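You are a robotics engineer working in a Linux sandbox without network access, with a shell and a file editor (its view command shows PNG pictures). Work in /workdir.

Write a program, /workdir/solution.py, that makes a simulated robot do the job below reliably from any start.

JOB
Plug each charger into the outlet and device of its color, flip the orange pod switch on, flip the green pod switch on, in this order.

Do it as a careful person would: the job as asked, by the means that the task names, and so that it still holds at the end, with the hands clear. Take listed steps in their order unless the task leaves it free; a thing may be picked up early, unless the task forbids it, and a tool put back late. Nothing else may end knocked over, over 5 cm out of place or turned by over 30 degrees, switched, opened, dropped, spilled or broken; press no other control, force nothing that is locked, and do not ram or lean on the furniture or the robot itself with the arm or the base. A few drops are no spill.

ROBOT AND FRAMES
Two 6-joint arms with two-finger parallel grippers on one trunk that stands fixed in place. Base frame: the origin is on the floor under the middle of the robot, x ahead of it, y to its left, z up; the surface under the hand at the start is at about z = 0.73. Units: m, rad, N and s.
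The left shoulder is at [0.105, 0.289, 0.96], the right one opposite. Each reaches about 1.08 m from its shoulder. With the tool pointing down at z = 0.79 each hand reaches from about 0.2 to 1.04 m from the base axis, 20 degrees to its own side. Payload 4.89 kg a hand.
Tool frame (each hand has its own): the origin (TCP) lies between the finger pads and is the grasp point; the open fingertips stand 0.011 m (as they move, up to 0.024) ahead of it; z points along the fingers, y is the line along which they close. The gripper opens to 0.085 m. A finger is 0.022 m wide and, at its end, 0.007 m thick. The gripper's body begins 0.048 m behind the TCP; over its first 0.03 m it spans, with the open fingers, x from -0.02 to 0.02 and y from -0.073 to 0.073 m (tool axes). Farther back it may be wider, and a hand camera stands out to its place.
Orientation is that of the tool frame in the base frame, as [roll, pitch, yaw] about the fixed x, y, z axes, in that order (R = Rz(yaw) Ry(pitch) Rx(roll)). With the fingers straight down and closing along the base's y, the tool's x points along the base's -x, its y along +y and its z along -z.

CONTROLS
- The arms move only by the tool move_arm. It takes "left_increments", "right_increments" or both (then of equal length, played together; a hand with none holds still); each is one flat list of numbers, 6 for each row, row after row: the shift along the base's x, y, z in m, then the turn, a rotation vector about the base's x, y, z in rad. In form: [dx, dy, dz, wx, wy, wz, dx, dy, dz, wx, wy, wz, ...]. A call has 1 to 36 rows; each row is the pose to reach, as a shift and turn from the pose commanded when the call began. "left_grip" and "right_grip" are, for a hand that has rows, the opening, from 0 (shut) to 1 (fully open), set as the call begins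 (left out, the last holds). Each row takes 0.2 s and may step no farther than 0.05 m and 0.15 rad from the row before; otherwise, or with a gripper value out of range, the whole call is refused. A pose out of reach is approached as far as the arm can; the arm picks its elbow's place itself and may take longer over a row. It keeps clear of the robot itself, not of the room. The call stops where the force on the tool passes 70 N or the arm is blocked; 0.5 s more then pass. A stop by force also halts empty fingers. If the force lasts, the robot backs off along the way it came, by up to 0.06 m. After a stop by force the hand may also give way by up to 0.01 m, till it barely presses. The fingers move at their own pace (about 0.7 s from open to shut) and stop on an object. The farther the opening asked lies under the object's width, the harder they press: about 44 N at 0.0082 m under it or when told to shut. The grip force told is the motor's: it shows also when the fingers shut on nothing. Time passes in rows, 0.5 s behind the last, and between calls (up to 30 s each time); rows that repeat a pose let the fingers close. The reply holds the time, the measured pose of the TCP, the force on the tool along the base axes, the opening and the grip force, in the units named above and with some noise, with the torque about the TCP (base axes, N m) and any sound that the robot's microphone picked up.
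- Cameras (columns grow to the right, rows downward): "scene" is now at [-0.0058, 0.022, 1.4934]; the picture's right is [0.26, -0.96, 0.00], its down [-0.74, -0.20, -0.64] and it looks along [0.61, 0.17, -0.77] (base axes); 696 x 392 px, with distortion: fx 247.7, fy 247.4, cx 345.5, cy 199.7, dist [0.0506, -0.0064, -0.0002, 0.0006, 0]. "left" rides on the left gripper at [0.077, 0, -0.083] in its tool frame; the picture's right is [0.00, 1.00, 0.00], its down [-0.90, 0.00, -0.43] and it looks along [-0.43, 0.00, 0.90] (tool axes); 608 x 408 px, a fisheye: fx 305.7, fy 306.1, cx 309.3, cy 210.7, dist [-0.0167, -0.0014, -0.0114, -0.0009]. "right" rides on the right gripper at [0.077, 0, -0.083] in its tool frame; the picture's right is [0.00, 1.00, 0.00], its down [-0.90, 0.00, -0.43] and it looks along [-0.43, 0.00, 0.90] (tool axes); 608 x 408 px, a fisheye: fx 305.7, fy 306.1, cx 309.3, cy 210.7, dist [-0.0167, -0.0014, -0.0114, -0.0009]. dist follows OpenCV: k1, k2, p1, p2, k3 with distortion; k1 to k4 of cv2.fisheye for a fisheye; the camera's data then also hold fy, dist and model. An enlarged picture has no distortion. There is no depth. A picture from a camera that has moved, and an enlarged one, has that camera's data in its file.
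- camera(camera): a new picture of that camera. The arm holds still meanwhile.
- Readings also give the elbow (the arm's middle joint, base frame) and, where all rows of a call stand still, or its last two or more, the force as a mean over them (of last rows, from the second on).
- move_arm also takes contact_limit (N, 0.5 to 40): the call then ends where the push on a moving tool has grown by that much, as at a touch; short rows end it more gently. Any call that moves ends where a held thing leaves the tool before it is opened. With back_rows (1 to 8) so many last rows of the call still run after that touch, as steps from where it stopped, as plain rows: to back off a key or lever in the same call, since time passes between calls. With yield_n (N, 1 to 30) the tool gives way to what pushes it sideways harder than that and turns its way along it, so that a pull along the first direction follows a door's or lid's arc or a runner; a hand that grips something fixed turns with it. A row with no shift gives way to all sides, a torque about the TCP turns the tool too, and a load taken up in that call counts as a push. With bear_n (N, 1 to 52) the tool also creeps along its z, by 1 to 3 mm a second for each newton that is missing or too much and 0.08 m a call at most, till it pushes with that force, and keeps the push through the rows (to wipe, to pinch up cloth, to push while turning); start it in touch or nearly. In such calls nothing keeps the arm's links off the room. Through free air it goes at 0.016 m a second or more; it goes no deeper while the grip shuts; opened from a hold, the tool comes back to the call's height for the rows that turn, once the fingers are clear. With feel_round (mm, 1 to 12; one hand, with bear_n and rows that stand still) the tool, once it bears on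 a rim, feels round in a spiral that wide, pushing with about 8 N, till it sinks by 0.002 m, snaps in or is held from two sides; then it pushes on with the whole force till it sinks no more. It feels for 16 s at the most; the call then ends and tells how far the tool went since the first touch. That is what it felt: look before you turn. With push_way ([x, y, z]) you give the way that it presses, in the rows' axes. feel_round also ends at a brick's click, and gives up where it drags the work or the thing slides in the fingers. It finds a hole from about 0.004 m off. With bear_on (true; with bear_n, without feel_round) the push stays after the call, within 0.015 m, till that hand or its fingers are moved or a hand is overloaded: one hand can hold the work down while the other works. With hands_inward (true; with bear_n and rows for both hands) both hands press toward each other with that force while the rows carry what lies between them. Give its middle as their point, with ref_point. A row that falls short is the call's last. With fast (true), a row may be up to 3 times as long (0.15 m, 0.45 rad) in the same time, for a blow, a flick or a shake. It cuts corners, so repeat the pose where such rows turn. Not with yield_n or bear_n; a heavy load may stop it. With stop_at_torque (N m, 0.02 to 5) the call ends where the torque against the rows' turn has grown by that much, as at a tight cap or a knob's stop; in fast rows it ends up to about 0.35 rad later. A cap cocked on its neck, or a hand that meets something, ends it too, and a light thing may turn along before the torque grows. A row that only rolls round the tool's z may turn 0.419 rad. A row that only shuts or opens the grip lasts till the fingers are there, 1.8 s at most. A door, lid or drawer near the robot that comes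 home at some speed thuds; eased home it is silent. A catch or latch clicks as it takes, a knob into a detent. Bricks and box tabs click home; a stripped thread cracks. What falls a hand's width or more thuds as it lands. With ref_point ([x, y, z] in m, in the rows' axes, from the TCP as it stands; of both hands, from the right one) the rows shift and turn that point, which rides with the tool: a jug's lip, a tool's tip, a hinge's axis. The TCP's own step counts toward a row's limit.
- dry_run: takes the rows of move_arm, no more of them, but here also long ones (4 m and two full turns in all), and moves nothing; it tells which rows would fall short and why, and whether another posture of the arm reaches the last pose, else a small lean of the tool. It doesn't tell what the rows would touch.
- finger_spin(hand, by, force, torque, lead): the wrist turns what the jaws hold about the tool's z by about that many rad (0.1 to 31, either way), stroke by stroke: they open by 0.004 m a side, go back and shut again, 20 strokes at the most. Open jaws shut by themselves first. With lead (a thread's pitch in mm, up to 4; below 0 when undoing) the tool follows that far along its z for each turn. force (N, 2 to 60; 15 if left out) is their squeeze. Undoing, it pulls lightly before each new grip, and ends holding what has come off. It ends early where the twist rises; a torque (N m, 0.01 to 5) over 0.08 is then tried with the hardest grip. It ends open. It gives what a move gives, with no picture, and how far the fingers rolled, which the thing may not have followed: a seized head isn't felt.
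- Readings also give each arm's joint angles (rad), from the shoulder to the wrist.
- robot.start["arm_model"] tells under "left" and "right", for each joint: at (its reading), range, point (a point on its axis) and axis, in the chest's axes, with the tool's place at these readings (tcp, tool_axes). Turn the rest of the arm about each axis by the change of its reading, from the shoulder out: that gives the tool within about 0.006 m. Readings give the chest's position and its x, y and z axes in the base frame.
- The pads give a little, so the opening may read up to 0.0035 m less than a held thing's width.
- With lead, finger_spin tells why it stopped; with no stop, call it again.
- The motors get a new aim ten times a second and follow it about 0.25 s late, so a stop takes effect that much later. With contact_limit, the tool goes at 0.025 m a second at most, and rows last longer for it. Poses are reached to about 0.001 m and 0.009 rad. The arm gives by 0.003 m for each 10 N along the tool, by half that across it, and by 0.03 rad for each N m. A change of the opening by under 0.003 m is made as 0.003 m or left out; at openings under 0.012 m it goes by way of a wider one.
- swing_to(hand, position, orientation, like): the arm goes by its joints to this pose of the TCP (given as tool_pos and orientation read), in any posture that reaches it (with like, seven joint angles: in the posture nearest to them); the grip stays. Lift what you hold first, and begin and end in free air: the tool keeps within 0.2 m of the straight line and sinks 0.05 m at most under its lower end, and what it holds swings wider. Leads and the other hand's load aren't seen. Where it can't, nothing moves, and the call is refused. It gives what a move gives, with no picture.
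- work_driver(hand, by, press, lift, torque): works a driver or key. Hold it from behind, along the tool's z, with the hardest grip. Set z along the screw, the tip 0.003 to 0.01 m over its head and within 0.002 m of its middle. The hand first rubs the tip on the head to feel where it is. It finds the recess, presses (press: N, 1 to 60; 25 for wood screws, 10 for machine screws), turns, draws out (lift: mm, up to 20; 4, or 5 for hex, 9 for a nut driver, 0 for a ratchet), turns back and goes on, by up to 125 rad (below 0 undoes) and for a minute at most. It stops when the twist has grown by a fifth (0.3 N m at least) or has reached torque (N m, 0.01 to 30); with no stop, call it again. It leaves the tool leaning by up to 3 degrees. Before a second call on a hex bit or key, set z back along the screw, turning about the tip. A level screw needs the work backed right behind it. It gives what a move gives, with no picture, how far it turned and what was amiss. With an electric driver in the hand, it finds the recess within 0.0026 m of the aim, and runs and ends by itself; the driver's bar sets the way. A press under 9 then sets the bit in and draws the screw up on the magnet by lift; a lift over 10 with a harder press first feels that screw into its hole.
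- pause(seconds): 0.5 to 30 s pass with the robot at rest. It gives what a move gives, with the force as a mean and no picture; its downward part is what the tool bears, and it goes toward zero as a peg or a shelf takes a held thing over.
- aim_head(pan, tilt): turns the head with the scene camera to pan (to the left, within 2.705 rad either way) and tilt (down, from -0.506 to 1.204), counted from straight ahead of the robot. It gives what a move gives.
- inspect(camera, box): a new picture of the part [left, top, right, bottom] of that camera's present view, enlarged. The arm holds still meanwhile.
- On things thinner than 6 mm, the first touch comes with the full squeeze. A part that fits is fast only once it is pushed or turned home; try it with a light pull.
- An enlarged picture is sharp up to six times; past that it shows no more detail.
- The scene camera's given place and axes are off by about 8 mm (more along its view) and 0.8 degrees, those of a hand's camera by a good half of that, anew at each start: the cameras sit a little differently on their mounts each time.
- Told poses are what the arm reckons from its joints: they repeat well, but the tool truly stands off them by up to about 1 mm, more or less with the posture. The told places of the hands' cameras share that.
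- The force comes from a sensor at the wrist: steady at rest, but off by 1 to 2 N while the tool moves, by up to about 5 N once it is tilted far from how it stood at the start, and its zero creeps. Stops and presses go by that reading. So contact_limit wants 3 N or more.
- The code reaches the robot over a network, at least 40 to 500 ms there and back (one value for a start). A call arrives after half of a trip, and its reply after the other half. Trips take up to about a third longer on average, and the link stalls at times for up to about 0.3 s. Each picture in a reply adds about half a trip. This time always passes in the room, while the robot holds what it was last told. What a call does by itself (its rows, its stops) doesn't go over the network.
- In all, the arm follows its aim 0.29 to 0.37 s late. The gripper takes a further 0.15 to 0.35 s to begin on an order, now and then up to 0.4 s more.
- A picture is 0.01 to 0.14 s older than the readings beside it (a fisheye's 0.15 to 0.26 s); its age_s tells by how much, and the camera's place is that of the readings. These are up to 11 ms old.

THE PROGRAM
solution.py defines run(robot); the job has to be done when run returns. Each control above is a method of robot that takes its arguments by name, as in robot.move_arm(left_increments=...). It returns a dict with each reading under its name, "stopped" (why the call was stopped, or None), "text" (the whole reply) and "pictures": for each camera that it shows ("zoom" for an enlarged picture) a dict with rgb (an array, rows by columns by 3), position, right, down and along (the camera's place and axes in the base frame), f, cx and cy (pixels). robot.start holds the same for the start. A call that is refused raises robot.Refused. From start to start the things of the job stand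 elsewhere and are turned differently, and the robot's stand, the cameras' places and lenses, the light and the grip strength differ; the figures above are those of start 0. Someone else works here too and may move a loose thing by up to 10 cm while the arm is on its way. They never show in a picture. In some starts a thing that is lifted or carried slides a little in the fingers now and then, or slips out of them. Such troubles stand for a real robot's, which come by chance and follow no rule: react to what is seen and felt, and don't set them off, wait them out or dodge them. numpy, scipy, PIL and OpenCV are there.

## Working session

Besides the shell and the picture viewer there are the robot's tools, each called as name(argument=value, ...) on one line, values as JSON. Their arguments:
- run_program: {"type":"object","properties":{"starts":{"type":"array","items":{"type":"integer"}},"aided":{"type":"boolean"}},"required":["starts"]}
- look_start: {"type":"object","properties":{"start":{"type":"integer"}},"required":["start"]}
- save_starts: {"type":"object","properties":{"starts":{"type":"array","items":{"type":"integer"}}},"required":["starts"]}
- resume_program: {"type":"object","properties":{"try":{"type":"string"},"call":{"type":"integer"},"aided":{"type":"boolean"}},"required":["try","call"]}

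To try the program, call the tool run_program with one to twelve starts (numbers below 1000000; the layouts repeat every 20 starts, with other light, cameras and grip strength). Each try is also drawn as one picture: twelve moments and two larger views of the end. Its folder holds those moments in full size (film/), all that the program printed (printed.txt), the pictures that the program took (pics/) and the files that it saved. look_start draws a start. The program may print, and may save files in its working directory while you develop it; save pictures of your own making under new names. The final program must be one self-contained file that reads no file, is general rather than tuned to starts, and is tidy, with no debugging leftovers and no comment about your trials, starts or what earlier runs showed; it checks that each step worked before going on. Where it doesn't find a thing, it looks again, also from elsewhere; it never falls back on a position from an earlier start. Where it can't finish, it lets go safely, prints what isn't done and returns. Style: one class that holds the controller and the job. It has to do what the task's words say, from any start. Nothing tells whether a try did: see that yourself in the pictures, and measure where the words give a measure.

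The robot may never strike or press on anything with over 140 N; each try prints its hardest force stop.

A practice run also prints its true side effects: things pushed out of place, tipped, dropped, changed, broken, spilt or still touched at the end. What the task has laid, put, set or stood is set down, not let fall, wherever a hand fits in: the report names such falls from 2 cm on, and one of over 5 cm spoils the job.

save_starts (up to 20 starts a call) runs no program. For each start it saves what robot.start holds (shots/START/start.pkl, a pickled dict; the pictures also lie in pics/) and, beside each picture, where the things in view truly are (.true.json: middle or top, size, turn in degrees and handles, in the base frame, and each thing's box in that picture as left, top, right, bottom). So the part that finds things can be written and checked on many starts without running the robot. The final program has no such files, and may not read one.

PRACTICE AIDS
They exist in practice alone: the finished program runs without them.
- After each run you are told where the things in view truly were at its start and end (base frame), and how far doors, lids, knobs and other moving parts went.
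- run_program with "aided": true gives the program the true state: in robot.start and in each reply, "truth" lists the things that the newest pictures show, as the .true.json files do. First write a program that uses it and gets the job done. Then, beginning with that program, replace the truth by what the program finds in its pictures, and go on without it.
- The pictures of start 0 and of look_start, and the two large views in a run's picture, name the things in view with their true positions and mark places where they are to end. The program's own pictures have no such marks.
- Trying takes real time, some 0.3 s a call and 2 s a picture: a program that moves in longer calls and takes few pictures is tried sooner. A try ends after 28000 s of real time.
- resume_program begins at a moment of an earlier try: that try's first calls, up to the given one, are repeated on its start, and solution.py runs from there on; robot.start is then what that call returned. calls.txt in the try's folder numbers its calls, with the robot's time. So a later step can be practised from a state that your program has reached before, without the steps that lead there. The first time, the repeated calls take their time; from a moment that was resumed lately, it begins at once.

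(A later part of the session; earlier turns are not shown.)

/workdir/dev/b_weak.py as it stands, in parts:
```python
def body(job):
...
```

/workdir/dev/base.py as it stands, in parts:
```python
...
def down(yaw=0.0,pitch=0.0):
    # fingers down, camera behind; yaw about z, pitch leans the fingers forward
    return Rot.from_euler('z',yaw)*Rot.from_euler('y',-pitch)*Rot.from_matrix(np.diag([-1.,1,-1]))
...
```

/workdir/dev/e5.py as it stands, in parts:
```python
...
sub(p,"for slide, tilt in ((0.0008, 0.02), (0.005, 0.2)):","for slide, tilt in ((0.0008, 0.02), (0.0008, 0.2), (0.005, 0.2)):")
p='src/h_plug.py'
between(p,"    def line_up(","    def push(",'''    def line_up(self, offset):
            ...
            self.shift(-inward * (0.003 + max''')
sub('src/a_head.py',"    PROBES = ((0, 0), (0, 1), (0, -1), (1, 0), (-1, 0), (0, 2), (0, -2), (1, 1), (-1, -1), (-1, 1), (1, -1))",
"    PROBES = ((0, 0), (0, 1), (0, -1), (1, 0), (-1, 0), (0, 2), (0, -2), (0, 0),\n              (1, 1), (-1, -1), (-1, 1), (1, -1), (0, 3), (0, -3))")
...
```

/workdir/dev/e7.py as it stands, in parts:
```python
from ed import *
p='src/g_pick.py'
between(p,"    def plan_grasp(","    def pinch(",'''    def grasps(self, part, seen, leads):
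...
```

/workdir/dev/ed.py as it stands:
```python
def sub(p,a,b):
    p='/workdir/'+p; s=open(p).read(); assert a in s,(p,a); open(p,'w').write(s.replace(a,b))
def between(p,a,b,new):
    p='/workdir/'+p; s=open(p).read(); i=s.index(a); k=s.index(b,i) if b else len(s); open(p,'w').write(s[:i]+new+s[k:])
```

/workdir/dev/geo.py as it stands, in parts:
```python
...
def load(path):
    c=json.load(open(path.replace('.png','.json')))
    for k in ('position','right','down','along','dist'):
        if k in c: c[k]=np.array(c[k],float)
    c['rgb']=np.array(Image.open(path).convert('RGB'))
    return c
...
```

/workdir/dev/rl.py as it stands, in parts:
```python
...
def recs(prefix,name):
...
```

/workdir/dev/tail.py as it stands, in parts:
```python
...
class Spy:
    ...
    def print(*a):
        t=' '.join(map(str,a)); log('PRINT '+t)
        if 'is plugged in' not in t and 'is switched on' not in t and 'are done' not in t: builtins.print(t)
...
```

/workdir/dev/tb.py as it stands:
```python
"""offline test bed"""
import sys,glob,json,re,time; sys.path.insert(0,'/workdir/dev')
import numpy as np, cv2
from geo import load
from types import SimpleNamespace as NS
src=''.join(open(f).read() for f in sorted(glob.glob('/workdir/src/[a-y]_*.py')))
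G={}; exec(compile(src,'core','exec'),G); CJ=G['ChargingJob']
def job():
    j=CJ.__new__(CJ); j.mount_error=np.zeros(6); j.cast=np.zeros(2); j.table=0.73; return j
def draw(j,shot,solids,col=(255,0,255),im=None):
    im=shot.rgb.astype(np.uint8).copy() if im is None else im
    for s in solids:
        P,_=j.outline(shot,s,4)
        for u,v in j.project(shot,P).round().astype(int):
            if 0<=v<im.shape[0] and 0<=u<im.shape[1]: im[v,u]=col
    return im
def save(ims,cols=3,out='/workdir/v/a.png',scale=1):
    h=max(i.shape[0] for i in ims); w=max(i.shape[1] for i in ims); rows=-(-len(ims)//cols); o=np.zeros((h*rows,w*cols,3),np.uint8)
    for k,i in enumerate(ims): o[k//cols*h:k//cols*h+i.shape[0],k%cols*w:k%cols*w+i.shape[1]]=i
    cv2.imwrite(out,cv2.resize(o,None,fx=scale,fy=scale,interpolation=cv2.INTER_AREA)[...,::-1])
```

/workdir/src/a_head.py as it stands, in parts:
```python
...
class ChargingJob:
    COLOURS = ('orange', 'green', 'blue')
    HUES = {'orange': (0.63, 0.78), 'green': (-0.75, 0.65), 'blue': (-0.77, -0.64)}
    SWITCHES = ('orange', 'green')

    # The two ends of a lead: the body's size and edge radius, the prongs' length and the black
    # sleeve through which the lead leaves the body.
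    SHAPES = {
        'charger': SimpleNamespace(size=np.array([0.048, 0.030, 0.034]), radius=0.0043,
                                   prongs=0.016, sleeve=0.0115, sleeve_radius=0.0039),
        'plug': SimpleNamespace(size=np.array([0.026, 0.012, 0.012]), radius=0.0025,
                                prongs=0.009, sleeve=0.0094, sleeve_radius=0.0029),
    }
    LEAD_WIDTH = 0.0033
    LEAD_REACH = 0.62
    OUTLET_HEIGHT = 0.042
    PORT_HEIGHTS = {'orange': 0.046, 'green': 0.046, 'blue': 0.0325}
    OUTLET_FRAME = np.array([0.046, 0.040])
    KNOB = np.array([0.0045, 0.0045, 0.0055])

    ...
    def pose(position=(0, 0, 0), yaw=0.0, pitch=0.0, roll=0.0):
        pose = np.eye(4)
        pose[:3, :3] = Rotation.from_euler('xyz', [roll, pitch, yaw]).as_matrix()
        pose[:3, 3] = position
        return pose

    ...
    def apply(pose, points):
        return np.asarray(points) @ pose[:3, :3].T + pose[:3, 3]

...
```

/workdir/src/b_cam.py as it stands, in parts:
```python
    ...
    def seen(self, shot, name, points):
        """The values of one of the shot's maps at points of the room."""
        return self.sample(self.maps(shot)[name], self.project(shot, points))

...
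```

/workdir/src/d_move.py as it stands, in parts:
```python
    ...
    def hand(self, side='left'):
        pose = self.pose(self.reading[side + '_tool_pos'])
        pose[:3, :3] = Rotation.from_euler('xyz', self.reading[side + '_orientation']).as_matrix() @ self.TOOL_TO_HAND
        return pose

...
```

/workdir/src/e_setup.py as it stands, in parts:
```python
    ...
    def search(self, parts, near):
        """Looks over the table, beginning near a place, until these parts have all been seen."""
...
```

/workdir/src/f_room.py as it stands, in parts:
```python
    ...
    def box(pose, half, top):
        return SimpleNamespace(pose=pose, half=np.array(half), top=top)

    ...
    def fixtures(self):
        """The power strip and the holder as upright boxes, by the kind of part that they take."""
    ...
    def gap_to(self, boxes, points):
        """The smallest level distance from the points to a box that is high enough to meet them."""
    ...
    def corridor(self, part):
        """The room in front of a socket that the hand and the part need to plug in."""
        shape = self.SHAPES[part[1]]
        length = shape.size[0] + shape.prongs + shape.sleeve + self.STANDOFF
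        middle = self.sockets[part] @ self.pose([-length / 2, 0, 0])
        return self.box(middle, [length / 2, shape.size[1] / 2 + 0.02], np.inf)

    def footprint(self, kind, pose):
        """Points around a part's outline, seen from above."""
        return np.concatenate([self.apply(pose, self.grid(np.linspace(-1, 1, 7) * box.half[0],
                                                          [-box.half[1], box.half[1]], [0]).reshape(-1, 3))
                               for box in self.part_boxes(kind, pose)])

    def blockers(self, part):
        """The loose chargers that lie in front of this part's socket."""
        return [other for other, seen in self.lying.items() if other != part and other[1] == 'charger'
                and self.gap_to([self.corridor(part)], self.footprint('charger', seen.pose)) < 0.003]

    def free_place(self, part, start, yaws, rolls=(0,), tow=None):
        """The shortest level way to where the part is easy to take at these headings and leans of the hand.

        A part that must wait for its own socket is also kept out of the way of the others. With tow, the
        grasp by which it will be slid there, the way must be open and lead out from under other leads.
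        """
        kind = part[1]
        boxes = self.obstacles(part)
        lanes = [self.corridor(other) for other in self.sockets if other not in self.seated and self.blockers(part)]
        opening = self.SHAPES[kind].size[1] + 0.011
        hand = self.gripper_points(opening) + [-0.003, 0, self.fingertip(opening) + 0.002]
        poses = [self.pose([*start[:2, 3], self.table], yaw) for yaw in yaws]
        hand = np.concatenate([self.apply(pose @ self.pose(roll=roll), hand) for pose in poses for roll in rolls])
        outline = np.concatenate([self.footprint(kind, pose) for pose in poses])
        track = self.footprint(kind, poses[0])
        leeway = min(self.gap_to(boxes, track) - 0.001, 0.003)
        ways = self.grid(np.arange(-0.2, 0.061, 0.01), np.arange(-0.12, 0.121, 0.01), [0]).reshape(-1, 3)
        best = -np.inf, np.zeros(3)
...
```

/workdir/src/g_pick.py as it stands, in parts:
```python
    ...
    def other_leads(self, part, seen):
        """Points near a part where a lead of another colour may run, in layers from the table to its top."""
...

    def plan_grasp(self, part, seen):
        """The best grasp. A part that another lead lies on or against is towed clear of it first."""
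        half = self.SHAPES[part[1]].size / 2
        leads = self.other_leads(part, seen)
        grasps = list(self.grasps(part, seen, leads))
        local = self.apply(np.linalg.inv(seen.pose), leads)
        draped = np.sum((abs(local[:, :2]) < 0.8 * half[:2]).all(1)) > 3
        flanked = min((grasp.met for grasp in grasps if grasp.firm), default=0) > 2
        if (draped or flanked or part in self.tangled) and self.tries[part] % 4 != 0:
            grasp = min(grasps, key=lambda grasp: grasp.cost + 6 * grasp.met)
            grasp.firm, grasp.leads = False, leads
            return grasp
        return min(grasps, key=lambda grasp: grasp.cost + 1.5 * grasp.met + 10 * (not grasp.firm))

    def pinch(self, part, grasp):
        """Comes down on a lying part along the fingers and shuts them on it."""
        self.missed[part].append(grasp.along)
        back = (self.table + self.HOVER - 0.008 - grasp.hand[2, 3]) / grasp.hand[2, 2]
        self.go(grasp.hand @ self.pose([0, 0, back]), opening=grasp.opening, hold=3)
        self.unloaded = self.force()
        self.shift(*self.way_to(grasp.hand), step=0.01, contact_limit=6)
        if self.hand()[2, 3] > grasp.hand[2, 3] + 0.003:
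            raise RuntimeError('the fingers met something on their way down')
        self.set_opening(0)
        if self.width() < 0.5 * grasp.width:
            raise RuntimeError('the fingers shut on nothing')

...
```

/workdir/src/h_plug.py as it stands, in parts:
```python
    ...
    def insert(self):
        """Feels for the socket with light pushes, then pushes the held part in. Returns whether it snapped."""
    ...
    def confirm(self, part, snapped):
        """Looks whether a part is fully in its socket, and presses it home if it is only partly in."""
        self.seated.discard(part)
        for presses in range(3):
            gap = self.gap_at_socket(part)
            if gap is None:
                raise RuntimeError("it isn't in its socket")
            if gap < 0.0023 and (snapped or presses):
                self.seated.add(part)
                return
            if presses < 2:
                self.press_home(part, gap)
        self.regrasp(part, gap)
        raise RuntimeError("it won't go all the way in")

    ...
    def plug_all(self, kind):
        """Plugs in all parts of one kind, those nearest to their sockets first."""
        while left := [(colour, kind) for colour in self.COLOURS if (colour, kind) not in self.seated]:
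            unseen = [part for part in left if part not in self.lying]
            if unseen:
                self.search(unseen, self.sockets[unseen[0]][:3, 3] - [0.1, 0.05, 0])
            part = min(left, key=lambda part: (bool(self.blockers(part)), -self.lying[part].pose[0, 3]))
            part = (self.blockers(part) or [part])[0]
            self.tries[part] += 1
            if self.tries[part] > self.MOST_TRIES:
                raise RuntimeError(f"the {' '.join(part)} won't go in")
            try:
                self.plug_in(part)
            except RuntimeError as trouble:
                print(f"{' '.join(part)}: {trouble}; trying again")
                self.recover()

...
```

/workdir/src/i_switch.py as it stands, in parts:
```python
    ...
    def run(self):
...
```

```bash
cd /workdir; python3 - <<'E'
import glob,re,subprocess,numpy as np
G={'charger':[], 'plug':[]}
for d in sorted(glob.glob('runs/01[4-9]_start*')):
    if d.startswith('runs/017'): continue
    L=subprocess.run(['python3','dev/lg.py',d.split('/')[-1]],capture_output=True,text=True).stdout.splitlines()
    kind=None
    for l in L:
        m=re.search(r'> confirm \(\((\w+) (\w+)\)',l)
        if m: kind=m.group(2)
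        m=re.search(r'< gap_at_socket ([-\d.e]+)',l)
        if m: G[kind].append((float(m.group(1))*1000,d[5:]))
for k,v in G.items():
    a=np.array([x for x,_ in v]); print(k,len(a),np.percentile(a,[0,1,5,50,95,99,100]).round(2)); print(sorted(v)[-10:])
E
cat src/b_cam.py | sed -n 1,180p
```

```text
charger 181 [-5.68 -1.53 -0.41  0.02  1.    2.56  2.73]
[(1.001, '018_start104'), (1.052, '015_start85'), (1.055, '018_start104'), (1.1640000000000001, '019_start122'), (1.218, '018_start104'), (2.045, '019_start117'), (2.09, '019_start117'), (2.543, '019_start117'), (2.614, '019_start117'), (2.726, '019_start117')]
plug 177 [-0.93 -0.8  -0.66  0.39  1.3   1.95  3.22]
[(1.2979999999999998, '019_start108'), (1.315, '018_start106'), (1.385, '016_start98'), (1.4, '016_start95'), (1.4189999999999998, '015_start90'), (1.42, '019_start108'), (1.472, '018_start111'), (1.577, '018_start111'), (3.146, '016_start95'), (3.222, '016_start95')]
    # ------------------------------------------------------------------ pictures

    def mount(self, error):
        """The camera's pose in the hand's frame."""
        mount = self.pose(self.CAMERA_PLACE + error[:3])
        mount[:3, :3] = Rotation.from_rotvec(error[3:]).as_matrix() @ self.CAMERA_AXES
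        return mount

    def shot_of(self, picture):
        told = self.pose(picture['position'])
        told[:3, :3] = np.stack([picture['right'], picture['down'], picture['along']], 1)
        hand = told @ np.linalg.inv(self.mount(np.zeros(6)))
        return SimpleNamespace(
            rgb=np.asarray(picture['rgb'], np.float32), hand=hand, maps=None,
            camera=hand @ self.mount(self.mount_error), lens=picture.get('dist'),
            focal=np.array([picture['f'], picture.get('fy', picture['f'])]),
            centre=np.array([picture['cx'], picture['cy']]))

    @staticmethod
    def project(shot, points):
        local = (np.asarray(points) - shot.camera[:3, 3]) @ shot.camera[:3, :3]
        across, depth = local[..., :2], local[..., 2:]
        if shot.lens is None:
            return across / np.maximum(depth, 1e-4) * shot.focal + shot.centre
        radius = np.linalg.norm(across, axis=-1, keepdims=True) + 1e-12
        angle = np.minimum(np.arctan2(radius, depth), 1.3)
        angle = angle * np.polyval([*shot.lens[::-1], 1], angle ** 2)
        return across / radius * angle * shot.focal + shot.centre

    @staticmethod
    def sample(image, pixels):
        """The image's values at these pixels, zero outside of it."""
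        flat = np.asarray(pixels, np.float32).reshape(-1, 2)
        rows = np.resize(flat, (len(flat) // 1024 + 1, 1024, 2))
        values = cv2.remap(image, rows, None, cv2.INTER_LINEAR)
        return values.reshape(-1, *image.shape[2:])[:len(flat)].reshape(pixels.shape[:-1] + image.shape[2:])

    def seen(self, shot, name, points):
        """The values of one of the shot's maps at points of the room."""
        return self.sample(self.maps(shot)[name], self.project(shot, points))

    @staticmethod
    def chroma(shot):
        log = np.log(cv2.GaussianBlur(shot.rgb, (0, 0), 0.8) + 8)
        return log[..., 0] - log[..., 1], log[..., 1] - log[..., 2]

    def balance_colours(self, shots):
        """Takes the camera's colour cast from the wood of the table."""
        wood = []
        for shot in shots:
            red, yellow = (part[:200] for part in self.chroma(shot))
            level = shot.rgb[:200, :, 0]
            chosen = (level > 70) & (level < 245) & (red > 0.05) & (red + yellow > 0.2)
            wood.append(np.c_[red[chosen], yellow[chosen]])
        wood = np.concatenate(wood)
        if len(wood) > 1000:
            self.cast = np.median(wood, 0) - [0.2, 0.28]

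    def maps(self, shot):
        """Images that are about 1 where the shot shows a colour or black, and 0 on the table."""
        if shot.maps is None:
            red, yellow = (part - cast for part, cast in zip(self.chroma(shot), self.cast))
            level = cv2.GaussianBlur(shot.rgb.max(2), (0, 0), 0.8)
            warmth = (red + yellow) / 1.23 - np.maximum(abs(red - 0.7 * yellow) - 0.3, 0)
            wood = ((warmth > 0.2) & (warmth < 0.55) & (level > 50)) | (level > 250)
            lit = np.clip((level - 15) / 25, 0, 1)

            def background(image, default):
                small = cv2.resize(np.where(wood, image, default).astype(np.float32), None,
                                   fx=0.125, fy=0.125, interpolation=cv2.INTER_AREA)
                small = cv2.medianBlur(np.clip(small, 0, 255).astype(np.uint8), 11)
                return cv2.resize(small, level.shape[::-1]).astype(np.float32)

            wood_warmth = np.clip(background(255 * warmth, 100) / 255, 0.15, 0.5)
            wood_level = background(level, np.median(level[wood]) if wood.any() else 128)
            shot.maps = {
                'orange': np.clip((warmth - wood_warmth) / 0.4 - 0.15, 0, 1) * lit,
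                'green': np.clip(np.minimum(-red, yellow) / 0.3 - 0.1, 0, 1) * lit,
                'blue': np.clip(np.minimum(-yellow, -red - yellow) / 0.3 - 0.1, 0, 1) * lit,
                'black': np.clip((0.8 - level / wood_level) / 0.4, 0, 1),
                'wood': np.clip(warmth / 0.2, level > 235, 1) * np.clip(2.5 * level / wood_level - 0.75, 0, 1),
                'level': level,
                'chroma': np.stack([red, yellow], -1) * lit[..., None],
            }
            shot.maps = {name: image.astype(np.float32) for name, image in shot.maps.items()}
            if shot.lens is None:
                shot.maps.update({colour: self.bridged(shot, colour) for colour in self.COLOURS})
        return shot.maps

    def bridged(self, shot, colour):
        """A colour's map in an enlarged shot, filled in where a lead of another colour crosses it."""
        crossed = np.max([shot.maps[other] for other in self.COLOURS if other != colour], 0)
        span = 2 * int(0.025 * shot.focal[0]) + 1
        closed = cv2.morphologyEx(shot.maps[colour], cv2.MORPH_CLOSE, np.ones((span, span), np.uint8))
        return np.where(cv2.dilate(crossed, np.ones((9, 9), np.uint8)) > 0.4, closed, shot.maps[colour])

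    # ------------------------------------------------------------------ fitting outlines

    def outline(self, shot, solid, spacing=6.0):
        """Points along the outline of a convex solid in a shot, and their outward normals."""
        pixels = self.project(shot, solid)
        first = cv2.convexHull(pixels.astype(np.float32), returnPoints=False)[:, 0]
        second = np.roll(first, -1)
        sides = pixels[second] - pixels[first]
        lengths = np.linalg.norm(sides, axis=1)
        walked = np.r_[0, np.cumsum(lengths)]
        stops = np.linspace(0, walked[-1], int(np.clip(walked[-1] / spacing, 16, 240)), endpoint=False)
        side = np.searchsorted(walked, stops, 'right') - 1
        share = ((stops - walked[side]) / lengths[side])[:, None]
        points = solid[first[side]] * (1 - share) + solid[second[side]] * share
        return points, sides[side][:, ::-1] * [1, -1] / lengths[side, None]

    @staticmethod
    def everywhere(points, _):
        return np.ones(len(points), bool)

    def edges(self, image, pixels, normals, reach):
        """Where the image falls most steeply along each normal, and how steeply."""
        steps = np.arange(-reach - 2, reach + 3.0)
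        lines = pixels[:, None] + steps[:, None] * normals[:, None]
        along = normals[:, None, ::-1] * [1, -1]
        profiles = np.mean([self.sample(image, lines + k * along) for k in range(-2, 3)], 0)
        fall = -np.gradient(cv2.GaussianBlur(profiles, (0, 1), max(0.8, reach / 12)), axis=1)
        best = np.argmax((fall * np.exp(-0.5 * (steps / reach) ** 2))[:, 2:-2], 1) + 2
        before, peak, after = (fall[np.arange(len(best)), best + k] for k in (-1, 0, 1))
        between = (before - after) / np.minimum(2 * (before - 2 * peak + after), -1e-9)
        return steps[best] + np.clip(between, -1, 1), peak

    def fit(self, outlines, place, spread, reaches):
        """Moves a model until its outlines lie on the edges in the shots.

        place(values) gives the model's pose and spread says how far each value may be from zero.
        outlines lists (shot, image, solid, keep): a solid of the model, an image in which it is
        brighter than its surroundings, and keep(points, normals), which picks the visible part of
        its outline. Returns the values and the share of the outline that found its edge.
        """
        values, spread = np.zeros(len(spread)), np.asarray(spread, float)
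        for reach in reaches:
            pose, marks = place(values), []
            for shot, image, solid, keep in outlines:
                points, normals = self.outline(shot, self.apply(pose, solid))
                pixels = self.project(shot, points)
                points = self.apply(np.linalg.inv(pose), points)
                chosen = ((pixels > 3) & (pixels < np.array(image.shape[::-1]) - 4)).all(1) & keep(points, normals)
                if chosen.sum() < 4:
                    continue
                points, normals, pixels = points[chosen], normals[chosen], pixels[chosen]
                offsets, steepness = self.edges(image, pixels, normals, reach)
                weights = np.clip(steepness / max(0.6 * np.percentile(steepness, 75), 1e-6), 0, 1)
                marks.append((shot, points, normals, pixels + offsets[:, None] * normals, weights))
            if not marks:
                return values, 0.0

            def misses(trial):
                pose = place(trial)
                return np.concatenate([((self.project(shot, self.apply(pose, points)) - found) * normals).sum(1)
                                       for shot, points, normals, found, _ in marks])

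            weights = np.concatenate([mark[-1] for mark in marks])
            for round_ in range(4):
                miss = misses(values)
                slopes = np.stack([(misses(values + 1e-5 * unit) - miss) / 1e-5 for unit in np.eye(len(values))], 1)
                scale = max(reach / (2 + 2 * round_), 0.7)
                trust = weights / (1 + (miss / scale) ** 2) / (3 * scale) ** 2
                values = values - np.linalg.solve(slopes.T @ (trust[:, None] * slopes) + np.diag(spread ** -2),
                                                  slopes.T @ (trust * miss) + values / spread ** 2)
        return values, float(np.mean((abs(misses(values)) < 2) & (weights > 0.3)))

    def fit_fingers(self, shots, openings):
        """The error of the camera's mount, from the finger pads' outlines in shots of one hand pose."""
        outlines = []
        for shot, opening in zip(shots, openings):
            view = SimpleNamespace(**{**vars(shot), 'camera': np.eye(4)})
            for side in (-1, 1):
                def clear(_, normals, side=side):
                    return (normals[:, 0] * side < -0.3) | (normals[:, 1] < -0.9)
                outlines.append((view, -shot.rgb[..., 0], self.finger_pad(opening, side), clear))
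        return self.fit(outlines, lambda error: np.linalg.inv(self.mount(error)),
                        [0.004] * 3 + [0.006] * 3, (70, 50, 30, 15, 8, 4, 3))
```

```bash
cd /workdir; python3 - <<'E'
import json,glob
for s in range(20):
    T={}
    for f in sorted(glob.glob(f'/workdir/shots/{s}/pics/*.true.json')):
        for t in json.load(open(f))['things']: T[t['name']]=t
    print(s,' '.join(f"{k.split()[-1][:3]}({t['centre'][0]:.2f},{t['centre'][1]:.2f})" for k,t in T.items() if 'charger' not in k and 'centre' in t))
E
python3 -c "
from PIL import Image
a=Image.open('/workdir/shots/7/pics/000_scene.png').convert('RGB');b=Image.open('/workdir/shots/12/pics/000_scene.png').convert('RGB')
c=Image.new('RGB',(a.width*2,a.height));c.paste(a,(0,0));c.paste(b,(a.width,0));c.save('/workdir/v/a.png')"
```

```text
0 gea(0.62,-0.24) mod(0.68,-0.25) gea(0.62,-0.31) hou(0.53,-0.32) pac(0.68,-0.31) gea(0.62,-0.38) mot(0.68,-0.37)
1 gea(0.62,-0.19)
2 gea(0.62,-0.19) mod(0.68,-0.20) gea(0.62,-0.26) pac(0.68,-0.26) hou(0.53,-0.27) gea(0.62,-0.33) mot(0.68,-0.32)
3 gea(0.62,-0.24) mod(0.68,-0.25) gea(0.62,-0.31) cha(0.90,0.26) pac(0.68,-0.31) hou(0.53,-0.32) gea(0.62,-0.38)
4 gea(0.72,-0.19) hou(0.62,-0.27) mod(0.78,-0.20) gea(0.72,-0.26) pac(0.78,-0.26)
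5 cha(0.90,0.30) gea(0.62,-0.24) mod(0.68,-0.25) gea(0.62,-0.31) pac(0.68,-0.31) hou(0.53,-0.32) gea(0.62,-0.38)
6 gea(0.62,-0.24) mod(0.68,-0.25) gea(0.62,-0.31) pac(0.68,-0.31) hou(0.53,-0.32) gea(0.62,-0.38) mot(0.68,-0.37)
7 gea(0.62,-0.14) mod(0.68,-0.15) gea(0.62,-0.21) pac(0.68,-0.21) hou(0.53,-0.22) gea(0.62,-0.28) mot(0.68,-0.27)
8 
9 gea(0.62,-0.24) cha(0.90,0.28) mod(0.68,-0.25) gea(0.62,-0.31) pac(0.68,-0.31) hou(0.53,-0.32)
10 gea(0.62,-0.24) mod(0.68,-0.25) gea(0.62,-0.31) pac(0.68,-0.31) hou(0.53,-0.32) gea(0.62,-0.38)
11 gea(0.62,-0.24) mod(0.68,-0.25) gea(0.62,-0.31) pac(0.68,-0.31) hou(0.53,-0.32) gea(0.62,-0.38)
12 gea(0.67,-0.14) mod(0.73,-0.15) gea(0.67,-0.21) hou(0.57,-0.22) pac(0.73,-0.21) gea(0.67,-0.28) mot(0.73,-0.27)
13 gea(0.62,-0.24) mod(0.68,-0.25) gea(0.62,-0.31) pac(0.68,-0.31) hou(0.53,-0.32)
14 gea(0.62,-0.24)
15 gea(0.67,-0.24) hou(0.57,-0.32) mod(0.73,-0.25) gea(0.67,-0.31) pac(0.73,-0.31) gea(0.67,-0.38)
16 gea(0.67,-0.19) mod(0.73,-0.20) hou(0.57,-0.27) gea(0.67,-0.26) pac(0.73,-0.26) gea(0.67,-0.33) mot(0.73,-0.32)
17 gea(0.62,-0.24) mod(0.68,-0.25) gea(0.62,-0.31) pac(0.68,-0.31) hou(0.53,-0.32)
18 gea(0.62,-0.24) mod(0.68,-0.25) gea(0.62,-0.31) pac(0.68,-0.31) hou(0.53,-0.32) gea(0.62,-0.38) cha(0.90,0.26)
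19 gea(0.62,-0.24) mod(0.68,-0.25) gea(0.62,-0.31) cha(0.90,0.26)
```

View /workdir/v/a.png

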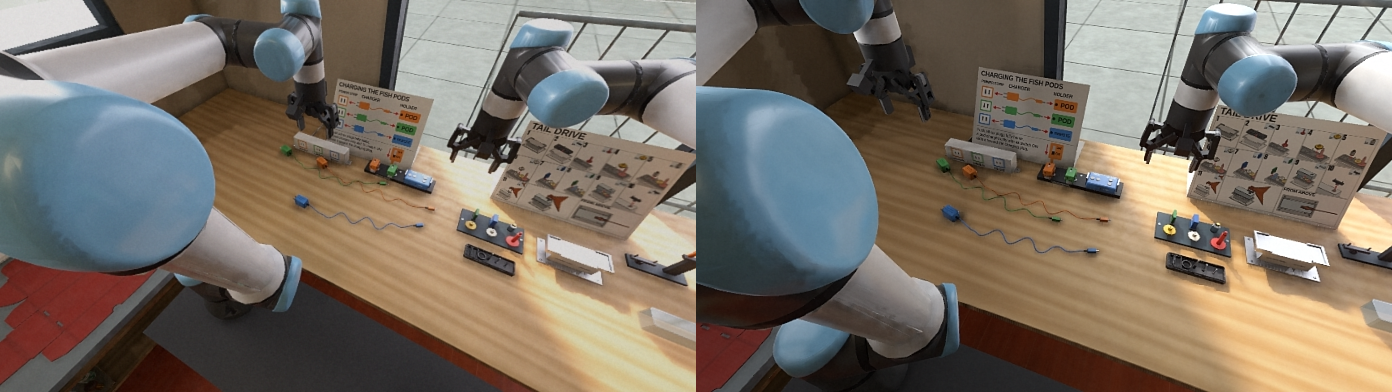

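```bash
cd /workdir/dev; cp -r ../src ../dev/src_019; python3 - <<'E'
from ed import *
sub('src/a_head.py',"""    # The two ends of a lead: the body's size and edge radius, the prongs' length and the black
    # sleeve through which the lead leaves the body.
""","""    # The two ends of a lead: the body's size and edge radius, the prongs' length, the black sleeve
    # through which the lead leaves the body, and the widest gap that still counts as plugged in.
""")
sub('src/a_head.py',"sleeve=0.0115, sleeve_radius=0.0039)","sleeve=0.0115, sleeve_radius=0.0039, play=0.0017)")
sub('src/a_head.py',"sleeve=0.0094, sleeve_radius=0.0029)","sleeve=0.0094, sleeve_radius=0.0029, play=0.0023)")
sub('src/h_plug.py',"if gap < 0.0023 and (snapped or presses):","if gap < self.SHAPES[part[1]].play and (snapped or presses):")
between('src/f_room.py',"    def blockers(self, part):","    def free_place(",'''    def lanes(self, part):
        """What must be clear to plug in a part: its corridor, and where a charger's lead will come down."""
        if part[1] == 'plug':
            return [self.corridor(part)]
        socket = self.sockets[part]
        toward_device = np.sign(self.apply(np.linalg.inv(socket), self.sockets[part[0], 'plug'][:3, 3])[1])
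        return [self.corridor(part), self.box(socket @ self.pose([-0.11, 0.052 * toward_device, 0]), [0.06, 0.068], np.inf)]

    def blockers(self, part):
        """The loose chargers that lie in this part's lanes."""
        return [other for other, seen in self.lying.items() if other != part and other[1] == 'charger'
                and self.gap_to(self.lanes(part), self.footprint('charger', seen.pose)) < 0.003]

    def charger_due(self):
        """The charger whose turn it is: that of the empty outlet farthest from the devices."""
        holder = self.fixtures()['plug'].pose[:3, 3]
        return max((part for part in self.sockets if part[1] == 'charger' and part not in self.seated),
                   key=lambda part: np.linalg.norm(self.sockets[part][:3, 3] - holder), default=None)

''')
sub('src/f_room.py',"""        A part that must wait for its own socket is also kept out of the way of the others. With tow, the
        grasp by which it will be slid there, the way must be open and lead out from under other leads.
""","""        A charger that must wait for its turn is also kept out of the lanes of the one that is due. With tow,
        the grasp by which it will be slid there, the way must be open and lead out from under other leads.
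""")
sub('src/f_room.py',"""        lanes = [self.corridor(other) for other in self.sockets if other not in self.seated and self.blockers(part)]
""","""        lanes = self.lanes(self.charger_due()) if kind == 'charger' and part != self.charger_due() else []
""")
between('src/g_pick.py',"    def plan_grasp(self, part, seen):","    def pinch(",'''    def plan_grasp(self, part, seen):
        """The best grasp. A part that is caught in another lead is towed clear of it first."""
        shape = self.SHAPES[part[1]]
        half = shape.size / 2
        leads = self.other_leads(part, seen)
        grasps = list(self.grasps(part, seen, leads))
        x, y, z = self.apply(np.linalg.inv(seen.pose), leads).T
        on_prongs = (0 < x - half[0]) & (x - half[0] < shape.prongs) & (abs(y) < half[1]) & (0 < z) & (z < 0.7 * half[2])
        if (on_prongs.sum() > 1 or part in self.tangled) and self.tries[part] % 4 != 0:
            grasp = min(grasps, key=lambda grasp: grasp.cost + 6 * grasp.met)
            grasp.firm, grasp.leads = False, leads
            return grasp
        return min(grasps, key=lambda grasp: grasp.cost + 1.5 * grasp.met + 10 * (not grasp.firm))

''')
sub('src/h_plug.py','''        """Plugs in all parts of one kind, those nearest to their sockets first."""''','''        """Plugs in all parts of one kind. What lies in the way of the next one is dealt with first."""''')
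sub('src/h_plug.py',"""            part = min(left, key=lambda part: (bool(self.blockers(part)), -self.lying[part].pose[0, 3]))
""","""            part = self.charger_due() or max(left, key=lambda part: self.lying[part].pose[0, 3])
""")
E
cd ..; sed -n 1,200p src/f_room.py | grep -n "def free_place" ; cat dev/ed.py; cat dev/rl.py; cat dev/build.sh
```

```text
89:    def free_place(self, part, start, yaws, rolls=(0,), tow=None):
def sub(p,a,b):
    p='/workdir/'+p; s=open(p).read(); assert a in s,(p,a); open(p,'w').write(s.replace(a,b))
def between(p,a,b,new):
    p='/workdir/'+p; s=open(p).read(); i=s.index(a); k=s.index(b,i) if b else len(s); open(p,'w').write(s[:i]+new+s[k:])
"""load recorded fits"""
import pickle,glob,sys; sys.path.insert(0,'/workdir/dev')
from tb import *
def recs(prefix,name):
    for d in sorted(glob.glob(f'/workdir/runs/{prefix}*')):
        try: R=pickle.load(open(d+'/rec.pkl','rb'))
        except Exception: continue
        F=[f for f in sorted(glob.glob(d+'/pics/*.png'),key=lambda f:int(f.split('/')[-1].split('_')[0])) if '/000_' not in f]
        for r in R:
            if r['name']!=name: continue
            j=job(); j.mount_error=r['mount']; j.cast=r['cast']; j.table=r['table']; j.sockets=r['sockets']; j.held=r['held']
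            def res(x):
                if isinstance(x,tuple) and len(x)==2 and isinstance(x[0],str) and x[0]=='pic':
                    s=j.shot_of(load(F[x[1]])); s.n=x[1]; return s
                if isinstance(x,(list,tuple)): return type(x)(map(res,x))
                return x
            yield d.split('/')[-1],j,res(r['args']),r['out']
#!/bin/bash
# build.sh final | dev [body file]
cd /workdir
if [ "$1" = final ]; then cat src/*.py > solution.py
else cat src/[a-y]_*.py dev/tail.py > solution.py
  if [ -n "$2" ]; then cat $2 >> solution.py; printf '\ndef run(robot): harness(robot,body)\n' >> solution.py; else printf '\ndef run(robot): harness(robot)\n' >> solution.py; fi
fi
python3 -c "import ast;ast.parse(open('solution.py').read())"; wc -l solution.py
```

```bash
cd /workdir; dev/build.sh dev; cat > dev/t_prong.py <<'E'
import sys; sys.path.insert(0,'/workdir/dev')
from rl import *
import numpy as np
n=0
for pre in ('016','018','019'):
  for d,j,args,out in recs(pre,'fit_lying'):
    if out is None or out.quality<0.45: continue
    shot,colour,kind=args[:3]
    if np.linalg.norm(shot.hand[:2,3]-out.pose[:2,3])>0.03: continue
    out.shot=shot; part=(colour,kind); n+=1
    shape=j.SHAPES[kind]; half=shape.size/2
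    leads=j.other_leads(part,out)
    x,y,z=j.apply(np.linalg.inv(out.pose),leads).T
    on=(0<x-half[0])&(x-half[0]<shape.prongs)&(abs(y)<half[1])&(0<z)&(z<0.7*half[2])
    if on.sum(): print(d,shot.n,part,on.sum())
print(n)
E
python3 dev/t_prong.py
```

```text
1465 solution.py
016_start95 28 ('orange', 'charger') 17
016_start95 29 ('orange', 'charger') 17
016_start95 32 ('orange', 'charger') 18
016_start95 35 ('orange', 'charger') 11
016_start97 27 ('green', 'charger') 1
016_start97 61 ('green', 'charger') 14
018_start102 27 ('green', 'charger') 1
018_start102 30 ('green', 'charger') 1
018_start105 27 ('green', 'charger') 5
018_start115 29 ('orange', 'charger') 19
018_start115 30 ('orange', 'charger') 20
018_start115 33 ('orange', 'charger') 13
018_start95 29 ('orange', 'charger') 16
018_start95 30 ('orange', 'charger') 17
018_start95 33 ('orange', 'charger') 16
019_start117 34 ('blue', 'charger') 16
019_start117 35 ('blue', 'charger') 26
019_start122 27 ('green', 'charger') 5
019_start122 32 ('green', 'charger') 20
019_start125 27 ('green', 'charger') 7
019_start125 28 ('green', 'charger') 7
019_start135 28 ('orange', 'charger') 17
019_start135 29 ('orange', 'charger') 18
235
```

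```bash
cd /workdir; python3 - <<'E'
import glob
from PIL import Image
def pic(pre,n):
    d=glob.glob(f'runs/{pre}')[0]
    F=[f for f in sorted(glob.glob(d+'/pics/*.png'),key=lambda f:int(f.split('/')[-1].split('_')[0])) if '/000_' not in f]
    return Image.open(F[n]).convert('RGB').resize((330,330))
L=[('016_start95',28),('016_start95',35),('016_start97',61),('018_start105',27),('019_start122',32)]
c=Image.new('RGB',(330*5,330))
for i,a in enumerate(L): c.paste(pic(*a),(330*i,0))
c.save('v/a.png')
E
```

```text
(no output)
```

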